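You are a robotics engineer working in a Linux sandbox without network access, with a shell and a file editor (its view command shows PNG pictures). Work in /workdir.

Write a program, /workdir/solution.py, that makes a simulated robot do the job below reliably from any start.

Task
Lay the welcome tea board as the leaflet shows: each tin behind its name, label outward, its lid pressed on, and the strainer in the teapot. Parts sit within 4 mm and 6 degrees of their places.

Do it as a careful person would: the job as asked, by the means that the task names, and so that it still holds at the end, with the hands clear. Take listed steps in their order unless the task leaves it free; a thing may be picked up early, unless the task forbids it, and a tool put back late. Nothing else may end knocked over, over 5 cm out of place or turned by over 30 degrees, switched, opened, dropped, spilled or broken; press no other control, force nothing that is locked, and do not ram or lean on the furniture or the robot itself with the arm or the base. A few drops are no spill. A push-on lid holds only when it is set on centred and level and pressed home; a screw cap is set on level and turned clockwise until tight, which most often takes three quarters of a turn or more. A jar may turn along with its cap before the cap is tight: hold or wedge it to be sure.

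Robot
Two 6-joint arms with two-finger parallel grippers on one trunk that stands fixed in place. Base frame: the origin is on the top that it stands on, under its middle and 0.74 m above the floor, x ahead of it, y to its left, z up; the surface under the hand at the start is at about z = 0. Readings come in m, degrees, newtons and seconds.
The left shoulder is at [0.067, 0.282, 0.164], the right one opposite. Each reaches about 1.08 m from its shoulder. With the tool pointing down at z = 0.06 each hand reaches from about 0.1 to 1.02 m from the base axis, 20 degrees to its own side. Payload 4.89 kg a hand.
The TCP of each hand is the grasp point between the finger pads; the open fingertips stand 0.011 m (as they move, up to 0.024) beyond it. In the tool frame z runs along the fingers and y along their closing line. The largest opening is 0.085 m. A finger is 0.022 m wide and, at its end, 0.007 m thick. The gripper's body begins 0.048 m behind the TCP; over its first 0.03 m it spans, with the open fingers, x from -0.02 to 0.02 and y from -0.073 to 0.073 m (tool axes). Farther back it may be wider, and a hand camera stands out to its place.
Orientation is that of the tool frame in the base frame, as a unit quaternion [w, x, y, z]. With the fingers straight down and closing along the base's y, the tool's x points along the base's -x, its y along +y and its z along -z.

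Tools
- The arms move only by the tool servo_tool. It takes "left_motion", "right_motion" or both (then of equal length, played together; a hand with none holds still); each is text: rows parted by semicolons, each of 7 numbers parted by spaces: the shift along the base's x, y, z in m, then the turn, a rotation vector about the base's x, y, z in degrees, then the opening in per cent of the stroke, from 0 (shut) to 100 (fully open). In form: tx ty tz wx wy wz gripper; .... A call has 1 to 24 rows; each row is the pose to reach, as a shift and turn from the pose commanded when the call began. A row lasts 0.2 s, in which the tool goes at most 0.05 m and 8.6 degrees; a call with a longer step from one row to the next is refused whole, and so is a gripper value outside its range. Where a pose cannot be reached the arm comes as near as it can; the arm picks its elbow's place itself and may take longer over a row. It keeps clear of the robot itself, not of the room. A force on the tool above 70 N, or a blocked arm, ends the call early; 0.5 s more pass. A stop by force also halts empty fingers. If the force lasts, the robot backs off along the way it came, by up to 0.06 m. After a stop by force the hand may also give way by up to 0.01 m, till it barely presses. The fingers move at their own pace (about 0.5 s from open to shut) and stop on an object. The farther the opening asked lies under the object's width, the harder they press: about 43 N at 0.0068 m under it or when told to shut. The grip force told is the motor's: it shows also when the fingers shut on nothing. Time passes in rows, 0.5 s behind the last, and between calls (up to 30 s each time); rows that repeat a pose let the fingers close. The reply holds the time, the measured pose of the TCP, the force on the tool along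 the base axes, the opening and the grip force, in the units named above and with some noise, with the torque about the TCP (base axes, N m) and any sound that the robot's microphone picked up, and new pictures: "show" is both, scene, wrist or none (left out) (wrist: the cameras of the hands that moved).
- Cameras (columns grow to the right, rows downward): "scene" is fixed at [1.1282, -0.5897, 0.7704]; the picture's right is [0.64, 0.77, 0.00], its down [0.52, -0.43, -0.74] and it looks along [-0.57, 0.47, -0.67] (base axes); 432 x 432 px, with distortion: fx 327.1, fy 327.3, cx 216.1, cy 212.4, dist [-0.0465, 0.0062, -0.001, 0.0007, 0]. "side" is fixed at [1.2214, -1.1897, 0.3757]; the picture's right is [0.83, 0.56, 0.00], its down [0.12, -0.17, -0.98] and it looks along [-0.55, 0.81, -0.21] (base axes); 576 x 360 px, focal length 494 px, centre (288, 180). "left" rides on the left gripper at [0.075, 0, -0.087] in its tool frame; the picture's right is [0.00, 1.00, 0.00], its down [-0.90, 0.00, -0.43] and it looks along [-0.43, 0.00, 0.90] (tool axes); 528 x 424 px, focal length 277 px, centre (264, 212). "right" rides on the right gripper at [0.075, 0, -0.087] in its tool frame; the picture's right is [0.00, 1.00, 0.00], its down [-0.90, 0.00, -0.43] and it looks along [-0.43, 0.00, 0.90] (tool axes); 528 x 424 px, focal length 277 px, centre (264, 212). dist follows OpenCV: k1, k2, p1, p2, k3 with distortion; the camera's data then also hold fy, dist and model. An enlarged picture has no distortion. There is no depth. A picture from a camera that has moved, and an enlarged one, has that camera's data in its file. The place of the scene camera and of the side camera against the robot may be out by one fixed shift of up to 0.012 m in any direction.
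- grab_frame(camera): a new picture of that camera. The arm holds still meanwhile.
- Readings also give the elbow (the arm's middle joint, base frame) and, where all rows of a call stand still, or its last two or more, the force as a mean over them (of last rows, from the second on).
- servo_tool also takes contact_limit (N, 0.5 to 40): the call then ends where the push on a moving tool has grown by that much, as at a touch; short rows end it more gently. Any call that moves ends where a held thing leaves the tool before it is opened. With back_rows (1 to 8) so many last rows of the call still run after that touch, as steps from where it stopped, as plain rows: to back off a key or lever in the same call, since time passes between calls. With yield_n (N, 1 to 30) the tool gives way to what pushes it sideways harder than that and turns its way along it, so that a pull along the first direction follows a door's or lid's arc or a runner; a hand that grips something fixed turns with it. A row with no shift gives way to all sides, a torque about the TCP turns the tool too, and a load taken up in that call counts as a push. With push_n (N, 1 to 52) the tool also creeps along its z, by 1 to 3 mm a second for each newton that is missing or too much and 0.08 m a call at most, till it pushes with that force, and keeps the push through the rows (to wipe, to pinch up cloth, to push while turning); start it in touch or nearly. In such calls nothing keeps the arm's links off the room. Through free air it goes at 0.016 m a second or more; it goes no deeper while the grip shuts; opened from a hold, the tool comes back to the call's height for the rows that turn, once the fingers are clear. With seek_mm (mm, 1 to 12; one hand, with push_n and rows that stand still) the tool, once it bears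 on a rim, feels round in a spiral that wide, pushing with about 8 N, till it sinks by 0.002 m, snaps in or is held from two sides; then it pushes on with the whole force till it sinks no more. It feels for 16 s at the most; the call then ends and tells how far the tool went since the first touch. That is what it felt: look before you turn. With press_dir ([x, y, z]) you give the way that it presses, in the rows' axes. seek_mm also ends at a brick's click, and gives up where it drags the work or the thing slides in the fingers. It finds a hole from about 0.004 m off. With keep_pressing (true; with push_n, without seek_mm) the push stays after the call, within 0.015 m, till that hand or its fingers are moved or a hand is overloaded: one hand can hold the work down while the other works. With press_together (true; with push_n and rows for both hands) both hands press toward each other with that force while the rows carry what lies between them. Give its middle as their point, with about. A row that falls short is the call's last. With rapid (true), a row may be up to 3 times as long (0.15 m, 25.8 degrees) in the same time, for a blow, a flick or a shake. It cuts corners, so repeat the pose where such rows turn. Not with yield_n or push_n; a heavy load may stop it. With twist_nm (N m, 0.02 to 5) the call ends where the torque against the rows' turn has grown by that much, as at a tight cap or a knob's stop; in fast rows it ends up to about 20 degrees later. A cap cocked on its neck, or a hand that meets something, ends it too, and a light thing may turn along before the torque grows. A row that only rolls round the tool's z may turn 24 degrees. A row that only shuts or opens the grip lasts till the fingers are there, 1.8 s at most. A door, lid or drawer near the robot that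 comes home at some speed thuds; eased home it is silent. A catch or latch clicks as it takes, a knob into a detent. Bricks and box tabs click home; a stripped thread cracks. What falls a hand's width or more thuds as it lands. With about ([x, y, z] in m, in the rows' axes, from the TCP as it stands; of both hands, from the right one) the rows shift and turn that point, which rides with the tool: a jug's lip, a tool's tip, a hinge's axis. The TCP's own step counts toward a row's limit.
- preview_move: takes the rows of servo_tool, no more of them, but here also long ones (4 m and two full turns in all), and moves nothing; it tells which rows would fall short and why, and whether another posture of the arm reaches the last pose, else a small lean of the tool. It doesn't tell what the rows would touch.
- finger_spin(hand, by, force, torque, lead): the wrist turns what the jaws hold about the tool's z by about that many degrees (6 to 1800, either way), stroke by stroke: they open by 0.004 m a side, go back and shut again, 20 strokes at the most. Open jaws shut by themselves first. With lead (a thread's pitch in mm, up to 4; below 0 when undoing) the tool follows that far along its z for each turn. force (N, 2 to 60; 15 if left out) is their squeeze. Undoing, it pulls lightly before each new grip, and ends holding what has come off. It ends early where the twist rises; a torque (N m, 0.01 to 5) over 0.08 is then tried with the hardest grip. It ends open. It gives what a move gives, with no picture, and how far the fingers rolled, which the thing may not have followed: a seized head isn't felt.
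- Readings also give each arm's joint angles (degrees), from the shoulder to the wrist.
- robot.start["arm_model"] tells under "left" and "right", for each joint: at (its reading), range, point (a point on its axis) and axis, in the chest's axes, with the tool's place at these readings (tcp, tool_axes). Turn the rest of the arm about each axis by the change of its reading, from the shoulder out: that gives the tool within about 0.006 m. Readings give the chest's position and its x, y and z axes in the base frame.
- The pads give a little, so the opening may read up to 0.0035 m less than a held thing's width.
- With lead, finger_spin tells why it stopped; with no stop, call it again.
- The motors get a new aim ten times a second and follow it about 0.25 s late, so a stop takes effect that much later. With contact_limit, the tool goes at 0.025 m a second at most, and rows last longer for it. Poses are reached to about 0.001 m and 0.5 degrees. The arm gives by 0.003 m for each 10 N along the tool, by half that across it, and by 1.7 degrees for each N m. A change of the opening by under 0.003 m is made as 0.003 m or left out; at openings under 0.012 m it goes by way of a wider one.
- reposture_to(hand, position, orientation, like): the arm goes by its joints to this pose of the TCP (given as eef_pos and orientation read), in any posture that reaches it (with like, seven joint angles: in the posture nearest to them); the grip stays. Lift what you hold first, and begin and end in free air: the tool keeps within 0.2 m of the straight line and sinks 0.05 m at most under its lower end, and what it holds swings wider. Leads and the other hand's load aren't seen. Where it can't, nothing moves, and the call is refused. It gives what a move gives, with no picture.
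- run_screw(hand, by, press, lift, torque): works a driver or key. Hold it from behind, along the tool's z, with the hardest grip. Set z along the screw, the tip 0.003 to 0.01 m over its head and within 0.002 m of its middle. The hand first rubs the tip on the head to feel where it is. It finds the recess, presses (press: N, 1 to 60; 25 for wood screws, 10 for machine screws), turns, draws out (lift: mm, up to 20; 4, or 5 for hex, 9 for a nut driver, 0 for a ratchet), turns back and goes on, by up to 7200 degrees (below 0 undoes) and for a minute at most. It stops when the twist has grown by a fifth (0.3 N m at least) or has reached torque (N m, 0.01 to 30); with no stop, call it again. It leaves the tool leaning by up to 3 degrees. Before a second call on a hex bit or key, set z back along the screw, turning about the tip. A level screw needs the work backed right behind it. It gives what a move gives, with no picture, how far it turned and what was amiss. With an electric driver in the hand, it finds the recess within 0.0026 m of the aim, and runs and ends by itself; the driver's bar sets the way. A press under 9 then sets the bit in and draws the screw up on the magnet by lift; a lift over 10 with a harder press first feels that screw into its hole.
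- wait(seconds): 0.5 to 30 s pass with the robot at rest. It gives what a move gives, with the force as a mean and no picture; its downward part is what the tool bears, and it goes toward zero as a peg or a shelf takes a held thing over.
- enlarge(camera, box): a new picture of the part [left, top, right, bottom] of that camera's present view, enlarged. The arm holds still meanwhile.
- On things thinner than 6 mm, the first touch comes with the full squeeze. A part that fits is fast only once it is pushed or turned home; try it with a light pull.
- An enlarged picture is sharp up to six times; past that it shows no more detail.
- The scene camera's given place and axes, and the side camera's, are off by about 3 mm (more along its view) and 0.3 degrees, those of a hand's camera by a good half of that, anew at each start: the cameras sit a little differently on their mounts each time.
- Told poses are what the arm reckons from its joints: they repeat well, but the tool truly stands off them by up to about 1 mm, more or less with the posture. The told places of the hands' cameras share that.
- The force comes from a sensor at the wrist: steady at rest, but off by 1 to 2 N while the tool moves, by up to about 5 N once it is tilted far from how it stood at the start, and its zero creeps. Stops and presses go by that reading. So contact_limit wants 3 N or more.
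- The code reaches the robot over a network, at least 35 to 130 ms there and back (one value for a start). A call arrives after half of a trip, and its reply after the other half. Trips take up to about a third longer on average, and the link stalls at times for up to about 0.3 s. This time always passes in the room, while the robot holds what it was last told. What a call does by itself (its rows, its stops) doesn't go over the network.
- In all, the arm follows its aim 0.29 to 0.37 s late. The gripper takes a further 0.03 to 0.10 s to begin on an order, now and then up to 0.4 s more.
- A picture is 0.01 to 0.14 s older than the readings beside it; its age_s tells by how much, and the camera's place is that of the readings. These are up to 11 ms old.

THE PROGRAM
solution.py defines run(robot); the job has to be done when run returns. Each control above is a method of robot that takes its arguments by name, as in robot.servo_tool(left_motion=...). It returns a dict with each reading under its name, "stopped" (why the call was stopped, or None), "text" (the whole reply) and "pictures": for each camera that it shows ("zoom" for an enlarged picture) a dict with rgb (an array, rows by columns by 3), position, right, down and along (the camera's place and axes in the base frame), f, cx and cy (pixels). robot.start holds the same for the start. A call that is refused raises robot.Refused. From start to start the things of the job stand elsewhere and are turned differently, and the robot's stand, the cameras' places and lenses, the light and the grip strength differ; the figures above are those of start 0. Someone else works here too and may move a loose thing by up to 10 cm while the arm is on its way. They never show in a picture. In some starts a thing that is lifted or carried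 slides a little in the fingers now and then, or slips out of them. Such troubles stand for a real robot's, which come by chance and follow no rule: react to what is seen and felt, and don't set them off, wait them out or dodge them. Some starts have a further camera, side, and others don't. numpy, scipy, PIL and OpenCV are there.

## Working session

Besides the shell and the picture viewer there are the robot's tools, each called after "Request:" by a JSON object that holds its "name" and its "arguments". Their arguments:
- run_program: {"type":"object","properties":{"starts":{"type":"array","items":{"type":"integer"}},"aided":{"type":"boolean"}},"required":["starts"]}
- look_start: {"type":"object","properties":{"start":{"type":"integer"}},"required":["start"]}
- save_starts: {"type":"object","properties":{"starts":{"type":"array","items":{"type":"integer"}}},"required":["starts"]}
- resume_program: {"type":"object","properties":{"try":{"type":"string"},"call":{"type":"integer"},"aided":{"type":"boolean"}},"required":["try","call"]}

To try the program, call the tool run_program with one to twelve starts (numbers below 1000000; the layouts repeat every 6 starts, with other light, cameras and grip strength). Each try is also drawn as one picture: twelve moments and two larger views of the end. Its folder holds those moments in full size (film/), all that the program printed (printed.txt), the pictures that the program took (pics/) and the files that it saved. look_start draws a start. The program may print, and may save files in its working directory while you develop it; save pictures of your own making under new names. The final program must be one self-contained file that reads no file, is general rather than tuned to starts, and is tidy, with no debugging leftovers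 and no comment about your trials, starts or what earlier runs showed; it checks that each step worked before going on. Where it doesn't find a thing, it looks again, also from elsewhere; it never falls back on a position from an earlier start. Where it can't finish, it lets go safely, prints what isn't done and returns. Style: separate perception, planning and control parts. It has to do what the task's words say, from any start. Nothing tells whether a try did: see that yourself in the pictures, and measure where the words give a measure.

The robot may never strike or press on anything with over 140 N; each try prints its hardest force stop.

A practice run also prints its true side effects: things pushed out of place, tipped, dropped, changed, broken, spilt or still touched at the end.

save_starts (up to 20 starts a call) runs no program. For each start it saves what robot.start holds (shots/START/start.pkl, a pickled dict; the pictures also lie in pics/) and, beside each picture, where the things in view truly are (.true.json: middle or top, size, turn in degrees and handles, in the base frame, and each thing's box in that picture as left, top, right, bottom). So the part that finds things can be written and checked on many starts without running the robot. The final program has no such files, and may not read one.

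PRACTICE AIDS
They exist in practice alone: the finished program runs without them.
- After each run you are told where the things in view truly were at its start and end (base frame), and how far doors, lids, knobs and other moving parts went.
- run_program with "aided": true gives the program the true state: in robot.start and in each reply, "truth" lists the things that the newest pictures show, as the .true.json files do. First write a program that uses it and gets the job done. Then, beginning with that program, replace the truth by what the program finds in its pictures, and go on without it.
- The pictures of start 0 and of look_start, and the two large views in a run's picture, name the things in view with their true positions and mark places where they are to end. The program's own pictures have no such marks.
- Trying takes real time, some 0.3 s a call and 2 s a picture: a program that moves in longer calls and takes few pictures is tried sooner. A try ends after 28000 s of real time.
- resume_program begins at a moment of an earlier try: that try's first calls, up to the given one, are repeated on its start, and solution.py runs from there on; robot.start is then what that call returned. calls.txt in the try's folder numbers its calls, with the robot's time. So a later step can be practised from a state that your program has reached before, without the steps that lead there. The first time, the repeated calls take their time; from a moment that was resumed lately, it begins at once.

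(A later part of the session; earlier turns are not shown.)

```bash
cd /workdir/my; ls; wc -l src/*.py dbg.py; cat build.sh; cat log.sh; ls /workdir /workdir/runs
```

```text
board3.pkl
build.sh
dbg.py
e1.py
e2.py
e3.py
e4.py
e5.py
e6.py
e7.py
explib.py
geo.py
kin.py
leaf.py
lib.py
log.sh
m_board.py
m_parts.py
meas.py
mock.py
parts_ml.pkl
parts_mr.pkl
sc.png
sheet.py
show.py
si.png
side7.py
src
src_v0
t1.py
t2.py
t3.py
t4.py
t5.py
t6.py
t_plan.py
tr.py
x1.py
z.png
z1.png
z_ml.png
z_mr.png
za.png
zb.png
zc.png
  160 src/a_geometry.py
  364 src/b_catalogue.py
  428 src/c_perception.py
  196 src/d_planning.py
  134 src/e_control.py
  330 src/f_job.py
   61 dbg.py
 1673 total
#!/bin/bash
cd /workdir; if [ "$1" = final ]; then cat my/src/[a-f]_*.py > solution.py; else cat my/src/[a-f]_*.py my/dbg.py > solution.py; fi
python3 -c "import ast;ast.parse(open('/workdir/solution.py').read())" && wc -l solution.py
#!/bin/bash
# summary of notable events
for d in "$@"; do for f in /workdir/runs/$d*/dbg.txt; do echo "== $(basename $(dirname $f))"; grep -E "RAISE|  \* |Error|END|search|short (-[3-9]|[2-9]|[1-9][0-9])" $f | grep -v "TROUBLE\|heard: snap$" | cut -c1-190; echo "snaps $(grep -c 'heard: snap' $f)"; done; done
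/workdir:
my
pics
runs
shots
solution.py
start0

/workdir/runs:
002_start0
003_start0
004_start1
005_start1
006_start0
006_start2
006_start3
006_start4
006_start5
007_start3
008_start1
009_start3
011_start13
012_start18
013_start18
014_start18
015_start18
016_start19
016_start20
016_start21
016_start22
016_start23
```

```bash
cd /workdir/my; cat src/a_geometry.py src/b_catalogue.py
```

```text
"""Lay the welcome tea board with two arms, guided by the cameras on the hands.

Lengths are in millimetres and angles in degrees, in the robot's base frame unless said
otherwise. The file has these parts: geometry, catalogue, perception, planning, control, job.
"""
import collections
import functools
import itertools
import math
from dataclasses import dataclass

import cv2
import numpy as np
from scipy.ndimage import maximum_filter
from scipy.spatial.transform import Rotation


# ======================================================================================
# Geometry
# ======================================================================================

def turn(x=0.0, y=0.0, z=0.0):
    """The matrix of a rotation vector."""
    return Rotation.from_rotvec([x, y, z], degrees=True).as_matrix()


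def turn_vector(matrix):
    return Rotation.from_matrix(matrix).as_rotvec(degrees=True)


def unit(vectors):
    return vectors / (np.linalg.norm(vectors, axis=-1, keepdims=True) + 1e-12)


def wrap(angle, period=360.0):
    return (angle + period / 2) % period - period / 2


class Pose:
    """A position p and an orientation R. Calling it maps points out of its frame."""

    def __init__(self, p=(0, 0, 0), R=None):
        self.p = np.array(p, float)
        self.R = np.eye(3) if R is None else R

    @classmethod
    def upright(cls, x, y, z, yaw=0.0):
        return cls((x, y, z), turn(z=yaw))

    def __call__(self, points):
        return np.asarray(points, float) @ self.R.T + self.p

    def __matmul__(self, other):
        return Pose(self(other.p), self.R @ other.R)

    def inverse(self):
        return Pose(-self.p @ self.R, self.R.T)

    def local(self, points):
        return (np.asarray(points, float) - self.p) @ self.R

    def shifted(self, offset):
        return Pose(self.p + offset, self.R)

    def raised(self, height):
        return self.shifted((0, 0, height))

    def at_height(self, z):
        return self.raised(z - self.p[2])

    def nudged(self, frame, delta):
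        """This pose after a shift (delta[:3]) and a turn (delta[3:]) given in another frame."""
        return frame @ Pose(delta[:3], turn(*delta[3:])) @ frame.inverse() @ self

    def offset_to(self, other):
        """The distance and the angle between two poses."""
        return np.linalg.norm(other.p - self.p), np.linalg.norm(turn_vector(other.R @ self.R.T))

    @property
    def yaw(self):
        return math.degrees(math.atan2(-self.R[0, 1], self.R[1, 1]))

    @property
    def tilt(self):
        return math.degrees(math.acos(np.clip(self.R[2, 2], -1, 1)))


@dataclass
class Block:
    """A box whose edges along z are rounded; with full rounding it is a cylinder."""
    pose: Pose
    half: np.ndarray
    corner: float = 0.0

    def distance(self, points):
        q = np.abs(self.pose.local(points)) - self.half
        x, y, z = q[..., 0] + self.corner, q[..., 1] + self.corner, q[..., 2]
        side = np.hypot(np.maximum(x, 0), np.maximum(y, 0)) + np.minimum(np.maximum(x, y), 0)
        side -= self.corner
        return np.hypot(np.maximum(side, 0), np.maximum(z, 0)) + np.minimum(np.maximum(side, z), 0)

    def carried_by(self, pose):
        return Block(pose @ self.pose, self.half, self.corner)

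    def skin(self, spacing):
        """Points spread over the surface."""
        ticks = [np.linspace(-h, h, math.ceil(2 * h / spacing) + 1) for h in self.half]
        points = np.stack(np.meshgrid(*ticks), -1).reshape(-1, 3)
        points = points[np.isclose(np.abs(points), self.half).any(1)]
        core = np.clip(points[:, :2], self.corner - self.half[:2], self.half[:2] - self.corner)
        rim = points[:, :2] - core
        points[:, :2] = core + unit(rim) * np.abs(rim).max(1, keepdims=True)
        return self.pose(points)


def box(xs, ys, zs, corner=0.0):
    limits = np.array([xs, ys, zs], float)
    return Block(Pose(limits.mean(1)), np.ptp(limits, axis=1) / 2, corner)


def cylinder(radius, bottom, top):
    return box((-radius, radius), (-radius, radius), (bottom, top), radius)


def distance_to(blocks, points):
    """The distance from each point to the nearest block; negative inside one."""
    nearest = np.full(np.shape(points)[:-1], np.inf)
    for block in blocks:
        nearest = np.minimum(nearest, block.distance(points))
    return nearest


def circle(radius, z, count=40, x=0.0, y=0.0):
    """Points on a level circle, and the tangents there."""
    angles = (np.arange(count) + 0.5) * 2 * np.pi / count
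    cos, sin = np.cos(angles), np.sin(angles)
    return np.c_[x + radius * cos, y + radius * sin, np.full(count, z)], np.c_[-sin, cos, 0 * cos]


def line(a, b, count):
    """Points on a straight line, and the tangents there."""
    a, b = np.array(a, float), np.array(b, float)
    along = (np.arange(count)[:, None] + 0.5) / count
    return a + (b - a) * along, np.tile(unit(b - a), (count, 1))


def rectangle(x, y, z, half_x, half_y, spacing, corner=0.0):
    """Points on the straight sides of a level rectangle, and the tangents there."""
    dx, dy = half_x - corner, half_y - corner
    sides = []
    for s in (-1, 1):
        sides.append(line((x + s * half_x, y - dy, z), (x + s * half_x, y + dy, z),
                          math.ceil(2 * dy / spacing)))
        sides.append(line((x - dx, y + s * half_y, z), (x + dx, y + s * half_y, z),
                          math.ceil(2 * dx / spacing)))
    return joined(sides)


def joined(curves):
    return tuple(np.vstack([np.zeros((0, 3))] + [curve[i] for curve in curves]) for i in (0, 1))


# ======================================================================================
# Catalogue: the robot's measures, the shapes of the things and the leaflet's steps
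# ======================================================================================

SIDES = {'left': 1, 'right': -1}
FULL_GAP = 85.0
POINTING_DOWN = np.diag([-1.0, 1.0, -1.0])
CAMERA_IN_TOOL = Pose((75, 0, -87), turn(y=-25.55) @ turn(z=90))
CAMERA_FOCAL, CAMERA_SIZE = 277.1, np.array([528, 424])


def attitude(yaw, pitch=0.0):
    """Fingers down and closing level; pitch leans the hand away from its camera."""
    return turn(z=yaw) @ turn(y=pitch) @ POINTING_DOWN


def fingertip(gap):
    """How far the fingertips stand beyond the TCP; the fingers swing on 57 mm links."""
    return 11 + 53 * (math.sqrt(1 - ((gap / 2 - 5.1) / 57) ** 2) - 0.755)


def finger_blocks(gap):
    """The pad, its backing and the two links of each finger, in the tool frame."""
    def link(start, end, half_width, half_thickness):
        dy, dz = np.subtract(end, start)
        middle = Pose((0, *np.add(start, end) / 2), turn(x=math.degrees(math.atan2(-dy, dz))))
        return Block(middle, np.array([half_width, half_thickness, math.hypot(dy, dz) / 2 + 4]))

    tip, inner = fingertip(gap), gap / 2
    blocks = []
    for s in (-1, 1):
        blocks += [box((-11, 11), (s * inner, s * (inner + 7)), (tip - 38, tip)),
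                   box((-8, 8), (s * inner, s * (inner + 14)), (tip - 46, tip - 6)),
                   link((s * (inner + 12), tip - 46), (s * (46 + gap / 5), -62), 14, 10),
                   link((s * (inner + 8), tip - 44), (s * 13, -77), 20, 6)]
    return blocks


HAND_BODY = [box((-20, 20), (-73, 73), (-78, -48)), cylinder(44, -150, -78),
             box((40, 100), (-25, 25), (-120, -78))]


class Shape:
    """A rigid thing: a turned profile of (radius, height), straight edges, rounded rods.

    sharp lists the profile's corners that show as rings from any side. bulk is the room that
    the thing takes up, and patch holds points on surfaces that have its paint. The outline
    repeats after a turn by period; that is 0 for a round thing.
    """

    def __init__(self, bulk, profile=(), sharp=(), edges=(), rods=(), solid=(), patch=None,
                 paint=None, period=0):
        self.bulk, self.patch, self.paint, self.period = bulk, patch, paint, period
        self.profile, self.sharp = np.array(profile, float).reshape(-1, 2), sharp
        self.edges, self.rods, self.solid = joined(edges), rods, solid
        self.height = max(block.pose.p[2] + block.half[2] for block in bulk)
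        self.section = np.zeros((640, 240), np.uint8)
        if len(profile):
            closed = np.vstack([self.profile, (-1, profile[-1][1]), (-1, profile[0][1])])
            cv2.fillPoly(self.section, [np.round(closed * 4 + (0, 8)).astype(np.int32)], 1)
            self.section = cv2.erode(self.section, np.ones((3, 3)))

    def contains(self, points):
        rows = np.clip(points[..., 2] * 4 + 8.5, 0, 639).astype(int)
        columns = np.clip(np.hypot(points[..., 0], points[..., 1]) * 4 + 0.5, 0, 239).astype(int)
        return (self.section[rows, columns] > 0) | (distance_to(self.solid, points) < -0.2)

    def in_sight(self, points, eye):
        depths = np.r_[0.8, 1.5, 2.5, 4:20:2, 20:130:6]
        rays = points[:, None] + unit(eye - points)[:, None] * depths[:, None]
        return ~self.contains(rays).any(1)

    def outline(self, eye):
        """The edge points that an eye sees, and their tangents, in the thing's own frame."""
        curves = [self.edges] + self._rings(eye) + self._flanks(eye)
        for a, b, radius in self.rods:
            points, tangents = line(a, b, math.ceil(math.dist(a, b) / 4))
            across = unit(np.cross(tangents, eye - points)) * radius
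            for edge in (points + across, points - across):
                free = ~self.contains(edge - 3 * unit(eye - edge))
                curves.append((edge[free], tangents[free]))
        points, tangents = joined(curves)
        seen = self.in_sight(points, eye)
        return points[seen], tangents[seen]

    def _rings(self, eye):
        rings = []
        for i, (radius, z) in enumerate(self.profile):
            points, tangents = circle(radius, z, 16 + round(radius))
            if i in self.sharp:
                rings.append((points, tangents))
            elif 0 < i < len(self.profile) - 1:
                sight = eye - points
                outward = (sight[:, :2] * points[:, :2]).sum(1) / radius
                below, above = (dz * outward - dr * sight[:, 2]
                                for dr, dz in np.diff(self.profile[i - 1:i + 2], axis=0))
                rings.append((points[below * above < 0], tangents[below * above < 0]))
        return rings

    def _flanks(self, eye):
        flanks = []
        for (r0, z0), (r1, z1) in zip(self.profile, self.profile[1:]):
            if z1 - z0 < 3:
                continue
            slope = (r1 - r0) / (z1 - z0)
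            cos = (r0 + slope * (eye[2] - z0)) / (math.hypot(eye[0], eye[1]) + 1e-9)
            if abs(cos) >= 1:
                continue
            for s in (-1, 1):
                angle = math.atan2(eye[1], eye[0]) + s * math.acos(cos)
                x, y = math.cos(angle), math.sin(angle)
                flanks.append(line((r0 * x, r0 * y, z0), (r1 * x, r1 * y, z1),
                                   math.ceil((z1 - z0) / 4)))
        return flanks


def chain(points, radius):
    return [(a, b, radius) for a, b in zip(points, points[1:])]


def box_edges(half_x, half_y, bottom, top, spacing, x=0.0, y=0.0):
    uprights = [line((x + i * half_x, y + j * half_y, bottom), (x + i * half_x, y + j * half_y, top),
                     math.ceil((top - bottom) / spacing)) for i in (-1, 1) for j in (-1, 1)]
    return uprights + [rectangle(x, y, z, half_x, half_y, spacing) for z in (bottom, top)]


def tin_shape(paint):
    half, shoulder, rounding = 24.0, 60.0, 3.6
    core, low, high = half - rounding, rounding, shoulder - rounding
    flat = half - 0.4 * rounding
    corners = [(core, core), (core, -core), (-core, -core), (-core, core), (core, core)]
    rods = [((x, y, low), (x, y, high), rounding) for x, y in corners[:4]]
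    for z in (low, high):
        rods += chain([(x, y, z) for x, y in corners], rounding)
    return Shape(
        bulk=[box((-half, half), (-half, half), (0, shoulder), rounding),
              cylinder(17, shoulder, 69)],
        profile=[(16.5, shoulder), (16.5, 67.5), (15, 69)], sharp=(1, 2), rods=rods,
        solid=[box((-half, half), (-half, half), (low, high), rounding),
               box((-flat, flat), (-flat, flat), (0.5, shoulder - 0.5), rounding)],
        patch=rectangle(0, 0, shoulder, 20, 20, 8)[0], paint=paint, period=90)


def knob_lid_shape(radius, plug, paint):
    return Shape(
        bulk=[cylinder(radius, 0, 10), cylinder(9, 10, 31)],
        profile=[(plug - 2, 0), (plug, 2), (plug, 7), (radius, 7), (radius, 9), (4.8, 13.3),
                 (4.8, 17.5), (8.8, 18.5), (8.8, 28.3), (6, 31)], sharp=(4, 8, 9),
        patch=circle(radius - 6, 10, 20)[0], paint=paint)


BOTTLE = Shape(
    bulk=[cylinder(25, 0, 105), cylinder(17, 105, 140)],
    profile=[(22, 0), (25, 3), (25.2, 29), (25.2, 33), (25.2, 66), (25.2, 70), (24.8, 88),
             (21, 100), (10, 120), (13.7, 122), (13.7, 139), (13.2, 140)], sharp=(2, 3, 4, 5, 11),
    patch=circle(8, 140, 12)[0], paint='blue')
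TINS = {paint: tin_shape(paint) for paint in ('green', 'red', 'blue')}
TIN_LID = Shape(
    bulk=[cylinder(20, 0, 14)], profile=[(20, 0), (20, 12.4), (18.5, 14)], sharp=(0, 1, 2),
    patch=circle(11, 14, 16)[0], paint='gold')
TEAPOT = Shape(
    bulk=[cylinder(47, 0, 62), cylinder(39, 62, 70), cylinder(28, 70, 82),
          box((-5, 5), (-81, -40), (24, 66)), box((-6, 6), (40, 77), (32, 75))],
    profile=[(32, 0), (33.7, 2), (33.7, 14), (43, 26), (47, 32.5), (46.5, 51), (42.5, 60.5),
             (27, 74.5), (27, 82), (23.7, 81.8), (23.7, 74), (42, 48), (30, 4)], sharp=(7, 8, 9),
    rods=chain([(0, -44, 58), (0, -65, 61), (0, -73, 57), (0, -76, 48), (0, -76, 38), (0, -72, 31),
                (0, -64, 29.5), (0, -46, 29.5)], 4.6)
    + chain([(0, 47, 39), (0, 63, 48), (0, 71.5, 72.5)], 5.4),
    patch=circle(36, 67, 24)[0], paint='teal', period=360)
STRAINER = Shape(
    bulk=[cylinder(23, 0, 41), cylinder(29, 41, 51)],
    profile=[(18.5, 0), (22.8, 4.5), (22.8, 41), (29, 41), (29, 51), (21, 51), (20, 50), (20, 4)],
    sharp=(3, 4, 5, 6), patch=circle(25, 51, 20)[0], paint='pale')
JAR = Shape(
    bulk=[cylinder(25, 0, 46)],
    profile=[(23.5, 0), (25, 1.5), (25, 46), (22, 45.6), (22, 4)], sharp=(2, 3),
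    patch=circle(23.5, 46, 20)[0], paint='gold')
CUP = Shape(
    bulk=[cylinder(27.5, 0, 52)],
    profile=[(19.5, 0), (21, 1.5), (21, 12.5), (27.5, 25), (27.5, 51.7), (24.6, 51.7), (24.6, 26),
             (18, 14), (18, 4)], sharp=(4, 5), patch=circle(26, 52, 20)[0], paint='pale')
JAR_LID = knob_lid_shape(25, 21, 'gold')
TEAPOT_LID = knob_lid_shape(28, 19, 'teal')
SPOON = Shape(
    bulk=[box((-2, 2), (-5, 5), (0, 74)), box((-4, 4), (-12, 12), (74, 112))],
    edges=[line((i * 1.2, j * 4.4, 3), (i * 1.2, j * 4.4, 60), 16) for i in (-1, 1) for j in (-1, 1)]
    + [line((-1, j * 2.8, 0), (1, j * 2.8, 0), 8) for j in (-1, 1)],
    solid=[box((-1.2, 1.2), (-4.4, 4.4), (3, 74)), box((-1.2, 1.2), (-2.8, 2.8), (0, 3))],
    period=180)
SPOON_HOLDER = Shape(
    bulk=[box((-12, 12), (-50, 50), (0, 31.5))], solid=[box((-12, 12), (-50, 50), (0, 31.5))],
    edges=box_edges(12, 50, 0, 31.5, 5) + [rectangle(0, y, 31.5, 3.4, 6.7, 3) for y in (-32, 32)],
    patch=rectangle(0, 0, 31.5, 8, 20, 6)[0], paint='wood', period=180)
HOLDER_SLOTS = [Pose((0, y, 2)) for y in (-32, 32)]
TIN_LABEL = np.array([(24, y, z) for y in range(-16, 17, 4) for z in range(18, 43, 4)], float)

TABLE_TOP, TRAY_FLOOR, TRAY_RIM = 0.0, 6.0, 13.0
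TRAY_AREA = box((-156, 156), (-116, 116), (-500, 500), 12)
TRAY = Shape(
    bulk=[box((s * 149, s * 156), (-116, 116), (0, TRAY_RIM)) for s in (-1, 1)]
    + [box((-156, 156), (s * 109, s * 116), (0, TRAY_RIM)) for s in (-1, 1)],
    edges=[rectangle(0, 0, 12, 156, 116, 8, 14)], period=180)

# The board's frame: x toward the guest, y along the board, the origin under its middle.
BOARD_TOP, RECESS_FLOOR, CHAMFER = 22.0, 10.0, 1.5
BOTTLE_PLACES = [(-80, -75), (-80, -155)]
TIN_PLACES = [(-80, 20), (-80, 90), (-80, 160)]
TEAPOT_PLACE, JAR_PLACE = (60, -110), (78, 160)
CUP_PLACES = [(78, 25), (78, 92)]
SPOON_PLACES = [(12, 125), (12, 55)]
NAME_PLATE_X, REST_TOP, SLOT_FLOOR = -42, 54.0, 24.0


class BoardShape(Shape):
    """The board with its recesses, name plates and spoon rest."""

    def __init__(self):
        rounds = [(*place, 25.8) for place in BOTTLE_PLACES + [JAR_PLACE]]
        rounds += [(*place, 21.9) for place in CUP_PLACES] + [(*TEAPOT_PLACE, 34.6)]
        levels = [(BOARD_TOP, CHAMFER), (BOARD_TOP - CHAMFER, 0), (RECESS_FLOOR, 0)]
        edges = [rectangle(0, 0, BOARD_TOP, 125, 200, 10, 5)]
        self.hollows = []
        for z, wider in levels:
            edges += [circle(r + wider, z, 24, x, y) for x, y, r in rounds]
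            edges += [rectangle(x, y, z, 24.7 + wider, 24.7 + wider, 9, 4) for x, y in TIN_PLACES]
        for x, y, r, corner in ([(x, y, r, r) for x, y, r in rounds]
                                + [(x, y, 24.7, 0) for x, y in TIN_PLACES]):
            self.hollows.append(box((x - r, x + r), (y - r, y + r), (0, 50), corner))
        edges += [rectangle(NAME_PLATE_X, y, BOARD_TOP + 0.2, 6.9, 25.9, 7, 1) for _, y in TIN_PLACES]
        edges += [rectangle(12, 90, REST_TOP, 12, 50, 6, 1)]
        edges += [rectangle(x, y, REST_TOP, 3.6, 6.7, 4, 1) for x, y in SPOON_PLACES]
        rest = box((0, 24), (40, 140), (BOARD_TOP, REST_TOP))
        super().__init__(bulk=[box((-125, 125), (-200, 200), (0, BOARD_TOP)), rest], edges=edges,
                         solid=[rest], patch=rectangle(0, 0, BOARD_TOP, 117, 192, 30)[0],
                         paint='wood', period=360)

    def contains(self, points):
        inside = super().contains(points)
        low = points[..., 2] < BOARD_TOP - 0.2
        flare = np.clip(points[low][:, 2] - BOARD_TOP + CHAMFER, 0, None)
        inside[low] = distance_to(self.hollows, points[low]) > flare + 0.1
        return inside


BOARD = BoardShape()

# The leaflet stands loose behind the board and leans back; its origin is mid-way along its foot.
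CARD = Pose((0, 0, 2), turn(y=-30))
CARD_HALF_WIDTH, CARD_HEIGHT = 212.5, 302.0
CARD_CORNERS = CARD([(0, -CARD_HALF_WIDTH, 0), (0, CARD_HALF_WIDTH, 0),
                     (0, CARD_HALF_WIDTH, CARD_HEIGHT), (0, -CARD_HALF_WIDTH, CARD_HEIGHT)])
LEAFLET = Shape(
    bulk=[box((-3, 0), (-CARD_HALF_WIDTH, CARD_HALF_WIDTH), (0, CARD_HEIGHT)).carried_by(CARD),
          box((-155, 0), (-CARD_HALF_WIDTH, CARD_HALF_WIDTH), (0, 6))],
    edges=[line(CARD_CORNERS[i - 1], CARD_CORNERS[i], 30) for i in range(4)], period=360)

WALLS = [box((-500, 1500), (544, 900), (-100, 1500)), box((-500, 1500), (-1000, -675), (-100, 1500))]


@dataclass(frozen=True, eq=False)
class Kind:
    """A sort of part and how to hold it.

    width is the gap of the pads on it, tips the fingertips' height above its base and slack the
    room on each side of the open fingers. holds lists the hand's yaws against the part; a round
    part has none and may be held and laid at any yaw.
    """
    name: str
    shape: Shape
    width: float
    tips: float
    slack: float
    holds: tuple = ()

    @property
    def opening(self):
        return self.width + 2 * self.slack

    @property
    def overlap(self):
        """How far the part may slide down before it leaves the fingers."""
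        return self.shape.height - self.tips


TIN_NAMES = {'green': 'sencha tin', 'red': 'breakfast tin', 'blue': 'jasmine tin'}
KINDS = {kind.name: kind for kind in [
    Kind('bottle', BOTTLE, 27.4, 118, 10),
    *(Kind(TIN_NAMES[paint], shape, 48, 30, 6, holds=(0, 90, 180, 270)) for paint, shape in TINS.items()),
    Kind('tin lid', TIN_LID, 40, 5, 4),
    Kind('teapot', TEAPOT, 54, 74.5, 7, holds=(90, 270)),
    Kind('strainer', STRAINER, 58, 38, 7),
    Kind('sugar jar', JAR, 50, 26, 6),
    Kind('cup', CUP, 55, 35, 6),
    Kind('jar lid', JAR_LID, 17.6, 15.5, 8),
    Kind('teapot lid', TEAPOT_LID, 17.6, 15.5, 8),
    Kind('spoon', SPOON, 4.5, 62, 9, holds=(90, 270))]}


@dataclass(eq=False)
class Thing:
    """Something on the table. seat is its pose on the thing that carries it, None if unknown."""
    shape: Shape
    seat: Pose = None
    carrier: 'Thing' = None
    last_seen: np.ndarray = None
    laid: bool = False

    @property
    def pose(self):
        return self.carrier.pose @ self.seat if self.carrier else self.seat

    def seen_at(self, pose):
        self.seat = self.carrier.pose.inverse() @ pose if self.carrier else pose

    def put(self, pose, carrier=None):
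        self.carrier = carrier
        self.seen_at(pose)

    def blocks(self):
        if self.seat is None:
            return []
        return [block.carried_by(self.pose) for block in self.shape.bulk]

    def corners(self, margin):
        """Points that enclose the thing with a margin."""
        return np.vstack([Block(block.pose, block.half + margin).skin(1000) for block in self.blocks()])


@dataclass(eq=False)
class Part(Thing):
    """A part to be laid at place on support. It sinks in by entry, and may have to snap on."""
    kind: Kind = None
    support: Thing = None
    place: Pose = None
    entry: float = 0.0
    snaps: bool = False

    @property
    def goal(self):
        return self.support.pose @ self.place


def leaflet_steps(board, plate_paints):
    """The parts in the leaflet's order; plate_paints tells which name stands before each tin."""
    def part(name, support, place, entry, snaps=False):
        return Part(KINDS[name].shape, kind=KINDS[name], support=support, place=Pose(place),
                    entry=entry, snaps=snaps)

    def in_recess(name, place):
        return part(name, board, (*place, RECESS_FLOOR), BOARD_TOP - RECESS_FLOOR)

    bottles = [in_recess('bottle', place) for place in BOTTLE_PLACES]
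    tins = [in_recess(TIN_NAMES[paint], place) for paint, place in zip(plate_paints, TIN_PLACES)]
    tin_lids = [part('tin lid', tin, (0, 0, 60), 9, snaps=True) for tin in tins]
    teapot = in_recess('teapot', TEAPOT_PLACE)
    strainer = part('strainer', teapot, (0, 0, 39.5), 42.5)
    jar = in_recess('sugar jar', JAR_PLACE)
    cups = [in_recess('cup', place) for place in CUP_PLACES]
    lids = [part('jar lid', jar, (0, 0, 39), 7), part('teapot lid', strainer, (0, 0, 44), 7)]
    spoons = [part('spoon', board, (*place, SLOT_FLOOR), REST_TOP - SLOT_FLOOR)
              for place in SPOON_PLACES]
    return bottles + tins + tin_lids + [teapot, strainer] + cups + [jar] + lids + spoons
```

```bash
cd /workdir/my; cat src/c_perception.py
```

```text
# ======================================================================================
# Perception: shapes are matched to the edges in the hand cameras' pictures
# ======================================================================================

# Hue range, saturation range.
PAINTS = {'red': ((-25, 18), (0.45, 1)), 'gold': ((22, 60), (0.5, 1)), 'wood': ((15, 55), (0.35, 1)),
          'green': ((80, 160), (0.3, 1)), 'teal': ((125, 200), (0.2, 1)),
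          'blue': ((180, 245), (0.3, 1)), 'pale': ((-180, 180), (0, 0.42))}


class View:
    """One picture of a hand's camera, with the camera's place and the edges in it."""

    def __init__(self, picture, tool, gap, mount):
        axes = np.array([picture['right'], picture['down'], picture['along']], float).T
        told = Pose(np.array(picture['position']) * 1000, Rotation.from_matrix(axes).as_matrix())
        self.camera, self.tool = told @ mount, tool
        self.focal = picture['f']
        self.centre = np.array([picture['cx'], picture['cy']]) - 0.5
        self.tone = cv2.GaussianBlur(picture['rgb'].astype(np.float32), (0, 0), 0.9)
        self.size = np.array(self.tone.shape[1::-1])
        self.unmasked = self._outside_hand(gap)
        self.hsv = cv2.cvtColor(self.tone / 255, cv2.COLOR_RGB2HSV)
        self.brightest = float(cv2.blur(self.hsv[..., 2], (9, 9)).max())
        self._thin_edges()
        self.blurred = {}

    def _outside_hand(self, gap):
        mask = np.zeros(self.tone.shape[:2], np.uint8)
        mask[3:-3, 3:-3] = 1
        for block in finger_blocks(gap) + HAND_BODY[:1]:
            corners = self.project(self.tool(block.skin(1000)))
            cv2.fillConvexPoly(mask, cv2.convexHull(np.round(corners).astype(np.int32)), 0)
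        return cv2.erode(mask, np.ones((3, 3)))

    def _thin_edges(self):
        """Edges one pixel wide, as vectors of their strength along twice their direction."""
        gx, gy = (cv2.Sobel(self.tone, -1, i, 1 - i, scale=1 / 8) for i in (1, 0))
        xx, yy, xy = (gx * gx).mean(2), (gy * gy).mean(2), (gx * gy).mean(2)
        doubled = np.arctan2(2 * xy, xx - yy)
        slope = np.sqrt(np.hypot(xx - yy, 2 * xy))
        self.brightness = cv2.blur(self.tone.mean(2), (7, 7)) + 12
        self.grain = 2.5 * float(np.percentile(slope, 30)) + 0.1
        v, u = np.indices(slope.shape, np.float32)
        du, dv = np.cos(doubled / 2), np.sin(doubled / 2)
        crest = np.all([slope >= cv2.remap(slope, u + s * du, v + s * dv, cv2.INTER_LINEAR)
                        for s in (-1, 1)], 0)
        strength = self.strength(slope, self.brightness) * crest * self.unmasked
        self.edges = np.dstack([strength * np.cos(doubled), strength * np.sin(doubled)])

    def strength(self, slope, brightness):
        contrast = np.maximum(slope - self.grain, 0) / brightness
        return contrast / (contrast + 0.025)

    def edge_field(self, blur):
        if blur not in self.blurred:
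            self.blurred[blur] = cv2.GaussianBlur(self.edges, (0, 0), blur) * (2.5 * blur)
        return self.blurred[blur]

    def project(self, points):
        q = self.camera.local(points)
        return self.centre + self.focal * q[..., :2] / np.maximum(q[..., 2:], 5)

    def sample(self, image, pixels):
        u, v = (np.clip(pixels[..., i] + 0.5, 0, self.size[i] - 1).astype(int) for i in (0, 1))
        return image[v, u]

    def shows(self, points, blocks=()):
        """Which points lie in the picture and are hidden neither by the hand nor by a block."""
        seen = self.sample(self.unmasked, self.project(points)) > 0
        if len(blocks) and seen.any():
            depths = np.r_[1:30:4, 30:200:10][:, None]
            rays = points[seen, None] + unit(self.camera.p - points[seen])[:, None] * depths
            seen[seen] = distance_to(blocks, rays).min(1) > 0.5
        return seen

    def normals(self, points, tangents):
        along = unit(self.project(points + 0.1 * tangents) - self.project(points))
        return np.c_[-along[:, 1], along[:, 0]]

    def leverage(self, points, normals):
        """How far an edge moves across itself, in pixels, for each mm along the camera's axes."""
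        q = self.camera.local(points)
        return np.c_[normals, -(normals * q[:, :2]).sum(1) / q[:, 2]] * self.focal / q[:, 2:]

    def nearest_edges(self, pixels, normals, reach):
        """The offset along each normal to the most telling edge there, and its strength."""
        steps = np.arange(-math.ceil(reach) - 2, math.ceil(reach) + 2.1, 0.5)
        across = np.c_[-normals[:, 1], normals[:, 0]]
        profile = 0
        for aside in (-1.5, 0, 1.5):
            spots = (pixels + aside * across)[:, None] + steps[:, None] * normals[:, None]
            profile += cv2.remap(self.tone, spots.astype(np.float32), None, cv2.INTER_CUBIC) / 3
        slope = np.linalg.norm(profile[:, 2:] - profile[:, :-2], axis=2) / math.sqrt(3)
        before, middle, after, steps = slope[:, :-2], slope[:, 1:-1], slope[:, 2:], steps[2:-2]
        strength = self.strength(middle, self.sample(self.brightness, pixels)[:, None])
        strength *= (middle > before) & (middle >= after) & (np.abs(steps) <= reach)
        best = np.arange(len(pixels)), (strength * np.exp(-(steps / reach) ** 2)).argmax(1)
        bend = np.minimum(before[best] - 2 * middle[best] + after[best], -1e-6)
        fine = np.clip(0.25 * (before[best] - after[best]) / bend, -0.5, 0.5)
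        return steps[best[1]] + fine, strength[best]

    def has_paint(self, points, paint):
        (low, high), (palest, richest) = PAINTS[paint]
        hue, saturation, value = np.moveaxis(self.sample(self.hsv, self.project(points)), -1, 0)
        glare = (value > 0.9 * self.brightest) & (paint == 'gold')
        return glare | (((hue - low) % 360 <= high - low)
                        & (saturation >= palest) & (saturation <= richest))


@dataclass
class Match:
    pose: Pose
    support: float = 0.0
    paint: float = 0.0

    def convinces(self, support=0.3):
        return self.support >= support and self.paint >= 0.35


class Matcher:
    """Finds the pose of one shape in some views, allowing for the blocks that may hide it.

    Spans and spreads are six numbers, for the shifts and turns along the axes of a frame.
    """
    PIXEL_STEPS = (1.5, 2.2, 3.3, 5.0, 7.5, 11.0, 16.0, 24.0)

    def __init__(self, shape, views, blocks=()):
        self.shape, self.views, self.blocks = shape, views, blocks

    def outlines(self, pose):
        """For each view, the edge points to be expected in it, in the shape's own frame."""
        found = []
        for view in self.views:
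            points, tangents = self.shape.outline(pose.local(view.camera.p))
            seen = view.shows(pose(points), self.blocks)
            found.append((points[seen], tangents[seen]))
        return found

    def locate(self, guess, spans, frame=None):
        """The best match within the spans around a guess."""
        frame = frame or Pose(guess.p)
        spans = np.array(spans, float)
        outlines = self.outlines(guess)
        if sum(len(points) for points, _ in outlines) < 15:
            return Match(guess)
        matches = [self.refine(guess, frame, delta, spans / 2, outlines)
                   for delta in self.sweep(guess, frame, spans, outlines, keep=3)]
        best = max(matches, key=lambda match: match.support)
        delta = np.r_[frame.local(best.pose(guess.local(frame.p))),
                      turn_vector(frame.R.T @ best.pose.R @ guess.R.T @ frame.R)]
        return self.refine(guess, frame, delta, spans / 2, self.outlines(best.pose))

    def scan(self, centre, spans, keep):
        """Likely poses within wide spans, judged by the edges that show from straight above."""
        outline = self.shape.outline(np.array([0, 0, 1e4]))
        if len(self.shape.profile):
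            outline = tuple(part[self._on_top_rings(*outline)] for part in outline)
        frame = Pose(centre.p)
        deltas = self.sweep(centre, frame, np.array(spans, float), [outline] * len(self.views),
                            keep, by_paint=self.shape.paint is not None)
        return [centre.nudged(frame, delta) for delta in deltas]

    def _on_top_rings(self, points, tangents):
        return (np.abs((points * tangents).sum(1)) < 1e-3) & (points[:, 2] > 7) & (tangents[:, 2] == 0)

    def sweep(self, guess, frame, spans, outlines, keep, by_paint=False):
        """Try a grid of poses, then finer grids around the best; gives their offsets."""
        outlines = [tuple(part[::len(part) // 160 + 1] for part in outline) for outline in outlines]
        rates = np.max([np.sqrt((self._jacobian(view, guess, frame, *outline)[0] ** 2).mean(0))
                        for view, outline in zip(self.views, outlines) if len(outline[0])], 0)
        count = sum(len(points) for points, _ in outlines)

        def best_on_grid(centre, spans, keep, budget):
            for pixels in self.PIXEL_STEPS:
                halves = np.round(spans * rates / pixels).astype(int)
                if np.prod(2.0 * halves + 1) * count <= budget:
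                    break
            ticks = [c + np.linspace(-s, s, 2 * n + 1) * (n > 0) for c, s, n in zip(centre, spans, halves)]
            scores = self._score_grid(guess, frame, ticks, outlines, 0.55 * pixels, by_paint)
            peaks = np.argwhere(scores == maximum_filter(scores, 3))
            peaks = peaks[np.argsort(-scores[tuple(peaks.T)])[:keep]]
            deltas = [np.array([tick[i] for tick, i in zip(ticks, peak)]) for peak in peaks]
            if pixels <= self.PIXEL_STEPS[1]:
                return deltas
            finer = np.minimum(spans, pixels / (rates + 1e-9))
            return [best_on_grid(delta, finer, 1, budget)[0] for delta in deltas]

        return best_on_grid(np.zeros(6), spans, keep, 1.2e7 if spans[:2].max() > 60 else 2e6)

    def _score_grid(self, guess, frame, ticks, outlines, blur, by_paint):
        shifts = np.stack(np.meshgrid(*ticks[:3], indexing='ij'), -1).reshape(-1, 3) @ frame.R.T
        scores = []
        for angles in itertools.product(*ticks[3:]):
            pose = guess.nudged(frame, (0, 0, 0, *angles))
            weight = np.ones(len(shifts))
            if by_paint:
                weight = np.minimum(self._paint_share(pose(self.shape.patch) + shifts[:, None]), 0.6)
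            alive = weight > 0.2
            total, seen = np.zeros(len(shifts)), np.full(len(shifts), 0.0)
            for view, (points, tangents) in zip(self.views, outlines):
                normal = view.normals(pose(points), tangents @ pose.R.T)
                pixels = view.project(pose(points) + shifts[alive, None])
                edges = view.sample(view.edge_field(blur), pixels)
                agreement = (edges[..., 0] * (normal[:, 0] ** 2 - normal[:, 1] ** 2)
                             + edges[..., 1] * 2 * normal[:, 0] * normal[:, 1])
                total[alive] += np.clip(agreement, -0.5, 1).sum(1)
                seen[alive] += 0.2 * len(points) + 0.8 * view.sample(view.unmasked, pixels).sum(1)
            scores.append(weight * total / (seen + 1))
        return np.array(scores).T.reshape([len(tick) for tick in ticks])

    def _paint_share(self, points, blocks=()):
        painted = seen = 0
        for view in self.views:
            shown = view.shows(points, blocks)
            painted = painted + (shown & view.has_paint(points, self.shape.paint)).sum(-1)
            seen = seen + shown.sum(-1)
        return painted / np.maximum(seen, 3)

    def _jacobian(self, view, pose, frame, points, tangents):
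        """Edge movement for each unit of the pose's offsets, and of the camera's own."""
        points = pose(points)
        normals = view.normals(points, tangents @ pose.R.T)
        in_camera = view.leverage(points, normals)
        in_frame = in_camera @ view.camera.R.T @ frame.R
        return (np.c_[in_frame, np.radians(np.cross(frame.local(points), in_frame))],
                -np.c_[in_camera, np.radians(np.cross(view.camera.local(points), in_camera))], normals)

    def _edge_misfits(self, pose, frame, outlines, reach):
        rows = []
        for view, (points, tangents) in zip(self.views, outlines):
            if len(points):
                by_pose, by_camera, normals = self._jacobian(view, pose, frame, points, tangents)
                misfit, strength = view.nearest_edges(view.project(pose(points)), normals, reach)
                rows.append(np.c_[by_pose, by_camera, misfit, strength])
        rows = np.vstack(rows or [np.zeros((1, 14))])
        return rows[:, :12], rows[:, 12], rows[:, 13]

    @staticmethod
    def _robust_step(jacobian, misfit, strength, reach, so_far, spreads):
        prior = 1 / (np.asarray(spreads) + 1e-4) ** 2
        step = np.zeros(len(so_far))
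        for _ in range(5):
            weight = 2 * strength / (1 + ((misfit - jacobian @ step) / (0.4 * reach)) ** 2) ** 2
            step = np.linalg.solve(jacobian.T @ (jacobian * weight[:, None]) + np.diag(prior),
                                   jacobian.T @ (weight * misfit) - prior * so_far)
        return step

    def refine(self, guess, frame, delta, spreads, outlines):
        """Least squares on the nearest edges, starting from an offset to the guess."""
        for reach in (3.5, 2.5, 2.0, 1.5):
            jacobian, misfit, strength = self._edge_misfits(guess.nudged(frame, delta), frame,
                                                            outlines, reach)
            delta = delta + self._robust_step(jacobian[:, :6], misfit, strength, reach, delta, spreads)
        pose = guess.nudged(frame, delta)
        return Match(pose, self.support(pose, outlines), self.paint(pose))

    def support(self, pose, outlines):
        """The share of the expected edges that the views show, weighted by their strength."""
        return float(self._agreements(pose, outlines).mean())

    def evidence(self, pose):
        """Like support, but it also grows with the length of the edges that are explained."""
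        return float((self._agreements(pose, self.outlines(pose)) - 0.25).sum())

    def _agreements(self, pose, outlines):
        agreements = [np.zeros(5)]
        for view, (points, tangents) in zip(self.views, outlines):
            normal = view.normals(pose(points), tangents @ pose.R.T)
            edges = view.sample(view.edge_field(1.2), view.project(pose(points)))
            agreements.append(edges[:, 0] * (normal[:, 0] ** 2 - normal[:, 1] ** 2)
                              + edges[:, 1] * 2 * normal[:, 0] * normal[:, 1])
        return np.clip(np.concatenate(agreements), -0.5, 1)

    def paint(self, pose):
        if self.shape.paint is None:
            return 1.0
        return float(self._paint_share(pose(self.shape.patch), self.blocks))

    def calibrate(self, pose):
        """Fit the pose of a thing that lies level together with the error of the camera's mount."""
        frame, delta = Pose(pose.p), np.zeros(12)
        told = [view.camera for view in self.views]
        spreads = (5, 5, 0, 0, 0, 2) + (2, 2, 2, 0.2, 0.2, 0.2)
        for reach in (9, 7, 5, 4, 3, 2.5, 2, 1.5, 1.5):
            now = pose.nudged(frame, delta[:6])
            delta += self._robust_step(*self._edge_misfits(now, frame, self.outlines(now), reach),
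                                       reach, delta, spreads)
            correction = Pose(delta[6:9], turn(*delta[9:]))
            for view, camera in zip(self.views, told):
                view.camera = camera @ correction
        pose = pose.nudged(frame, delta[:6])
        return Match(pose, self.support(pose, self.outlines(pose)), self.paint(pose)), correction


def locate_held(kind, view, hold):
    """The pose of a part in the fingers, where it may have slid down or, more rarely, swung."""
    matcher, expected = Matcher(kind.shape, [view]), view.tool @ hold
    grip = Pose(view.tool((0, 0, 5)), turn(z=view.tool.yaw))
    yaw = 3 * (kind.shape.period > 0)
    if kind.shape is SPOON:
        expected = matcher.locate(expected, (0, 2.5, 0, 3, 0, 0), grip).pose
    slid = max((expected.raised(-slide) for slide in np.arange(-9, kind.overlap, 1.5)),
               key=matcher.evidence)
    if kind.shape is SPOON:
        return matcher.locate(slid, (0, 1.5, 0, 2, 0, 0), grip)
    upright = matcher.locate(slid, (0, 1.5, 2, 0, 0, yaw), grip)
    swung = matcher.locate(upright.pose, (5, 1.5, 6, 3, 12, yaw), grip)
    return swung if swung.support > upright.support + 0.07 else upright


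def plate_paints(views, board):
    """The paint of the name plate before each tin's place, which is the paint of its tin."""
    def share(place, paint):
        points = board(rectangle(NAME_PLATE_X, place[1], BOARD_TOP, 5.4, 24, 3)[0])
        return sum((view.has_paint(points, paint) & view.shows(points)).mean() for view in views)

    return max(itertools.permutations(TINS), key=lambda paints: sum(map(share, TIN_PLACES, paints)))


def facing_label(views, shape, pose, blocks):
    """A tin's pose turned so that its x points out of the label; None if no view shows that."""
    faces = [pose @ Pose(R=turn(z=yaw)) for yaw in (0, 90, 180, 270)]
    bare = np.zeros(4)
    for i, face in enumerate(faces):
        points, votes = face(TIN_LABEL), []
        for view in views:
            if unit(view.camera.p - points.mean(0)) @ face.R[:, 0] > 0.2:
                votes += list(~view.has_paint(points, shape.paint)[view.shows(points, blocks)])
        bare[i] = np.mean(votes) if len(votes) > 20 else 0
    second, first = np.sort(bare)[-2:]
    return faces[bare.argmax()] if first > 0.55 and first > second + 0.25 else None


class Scene:
    """What is known of the things on the table."""

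    def __init__(self):
        self.board, self.leaflet, self.holder = Thing(BOARD), Thing(LEAFLET), Thing(SPOON_HOLDER)
        self.trays = {side: Thing(TRAY) for side in SIDES}
        self.parts = []

    def blocks(self, *but):
        things = [self.board, self.leaflet, self.holder, *self.trays.values(), *self.parts]
        return [block for thing in things if thing not in but for block in thing.blocks()]

    def fixed(self):
        """What stands high enough to meet an arm's links."""
        return WALLS + self.leaflet.blocks()

    def level(self, point):
        """The height of the surface that a thing would stand on at a point."""
        spot = np.array([point[0], point[1], BOARD_TOP / 2])
        if self.board.seat and self.board.blocks()[0].distance(spot) < 0:
            return BOARD_TOP
        areas = [TRAY_AREA.carried_by(tray.pose) for tray in self.trays.values() if tray.seat]
        return TRAY_FLOOR if distance_to(areas, spot) < 0 else TABLE_TOP

    def matcher(self, thing, views):
        near = [block for block in self.blocks(thing) if thing.seat is None
                or block.distance(thing.pose.p) < 300]
        return Matcher(thing.shape, views, near)

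    def find_fixture(self, thing, views, centre, spans, support):
        """Look for a large thing that stands on the table."""
        matcher = self.matcher(thing, views)
        best = max((matcher.locate(guess, (6, 6, 0, 0, 0, 2))
                    for guess in matcher.scan(centre, spans, 4)), key=lambda match: match.support)
        if best.convinces(support):
            thing.put(best.pose)
        return best.convinces(support)

    def confirm(self, thing, views, spans, support=0.3):
        """Look for a thing close to where it is believed to be."""
        spans = np.array(spans) * (1, 1, 1, 1, 1, thing.shape.period > 0)
        match = self.matcher(thing, views).locate(thing.pose, spans)
        if match.support >= support:
            thing.seen_at(match.pose)
        return match.support >= support

    def well_in_view(self, thing, views):
        matcher = self.matcher(thing, views)
        shown = sum(len(points) for points, _ in matcher.outlines(thing.pose))
        whole = sum(len(thing.shape.outline(thing.pose.local(view.camera.p))[0]) for view in views)
        return shown > 0.55 * whole

    def lose(self, thing):
        """Forget where a thing is, and all that it carries."""
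        thing.last_seen = thing.pose.p
        for part in self.parts:
            if part.carrier is thing:
                self.lose(part)
        thing.seat, thing.carrier, thing.laid = None, None, False

    def recheck(self, views):
        """Follow the things that have shifted a little, and lose those that are gone."""
        for thing in [self.holder] + self.parts:
            if thing.seat and thing.shape.paint and self.well_in_view(thing, views):
                if not self.confirm(thing, views, (6, 6, 0, 0, 0, 6), 0.33):
                    self.lose(thing)

    def sightings(self, shape, count, views, centre, reach):
        """The likeliest upright poses of a shape around a point."""
        matcher = Matcher(shape, views, self.blocks())
        turns_in_scan = shape.period / 2 * (len(shape.profile) == 0)
        guesses = matcher.scan(Pose((*centre[:2], TRAY_FLOOR)),
                               (reach, reach, 0, 0, 0, turns_in_scan), count + 2)
        spans = (5, 5, 0, 0, 0, 4 if turns_in_scan else shape.period / 2)
        return [matcher.locate(guess.at_height(self.level(guess.p)), spans) for guess in guesses]

    def missing(self):
        return [thing for thing in [self.holder] + self.parts if thing.seat is None]

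    def find_standing(self, surveys):
        """Give each missing thing the best sighting of its shape that overlaps nothing else.

        Each survey holds some views, and the centre and the reach of the area that they show.
        """
        shapes = collections.Counter(thing.shape for thing in self.missing() if thing.shape.paint)
        found = [(shape, match) for shape, count in shapes.items() for survey in surveys
                 for match in self.sightings(shape, count, *survey)]
        for shape, match in sorted(found, key=lambda pair: -pair[1].support):
            thing = next((thing for thing in self.missing() if thing.shape is shape), None)
            skin = match.pose(np.vstack([block.skin(8) for block in shape.bulk]))
            if thing and match.convinces(0.4) and distance_to(self.blocks(), skin).min() > -4:
                thing.put(match.pose)
```

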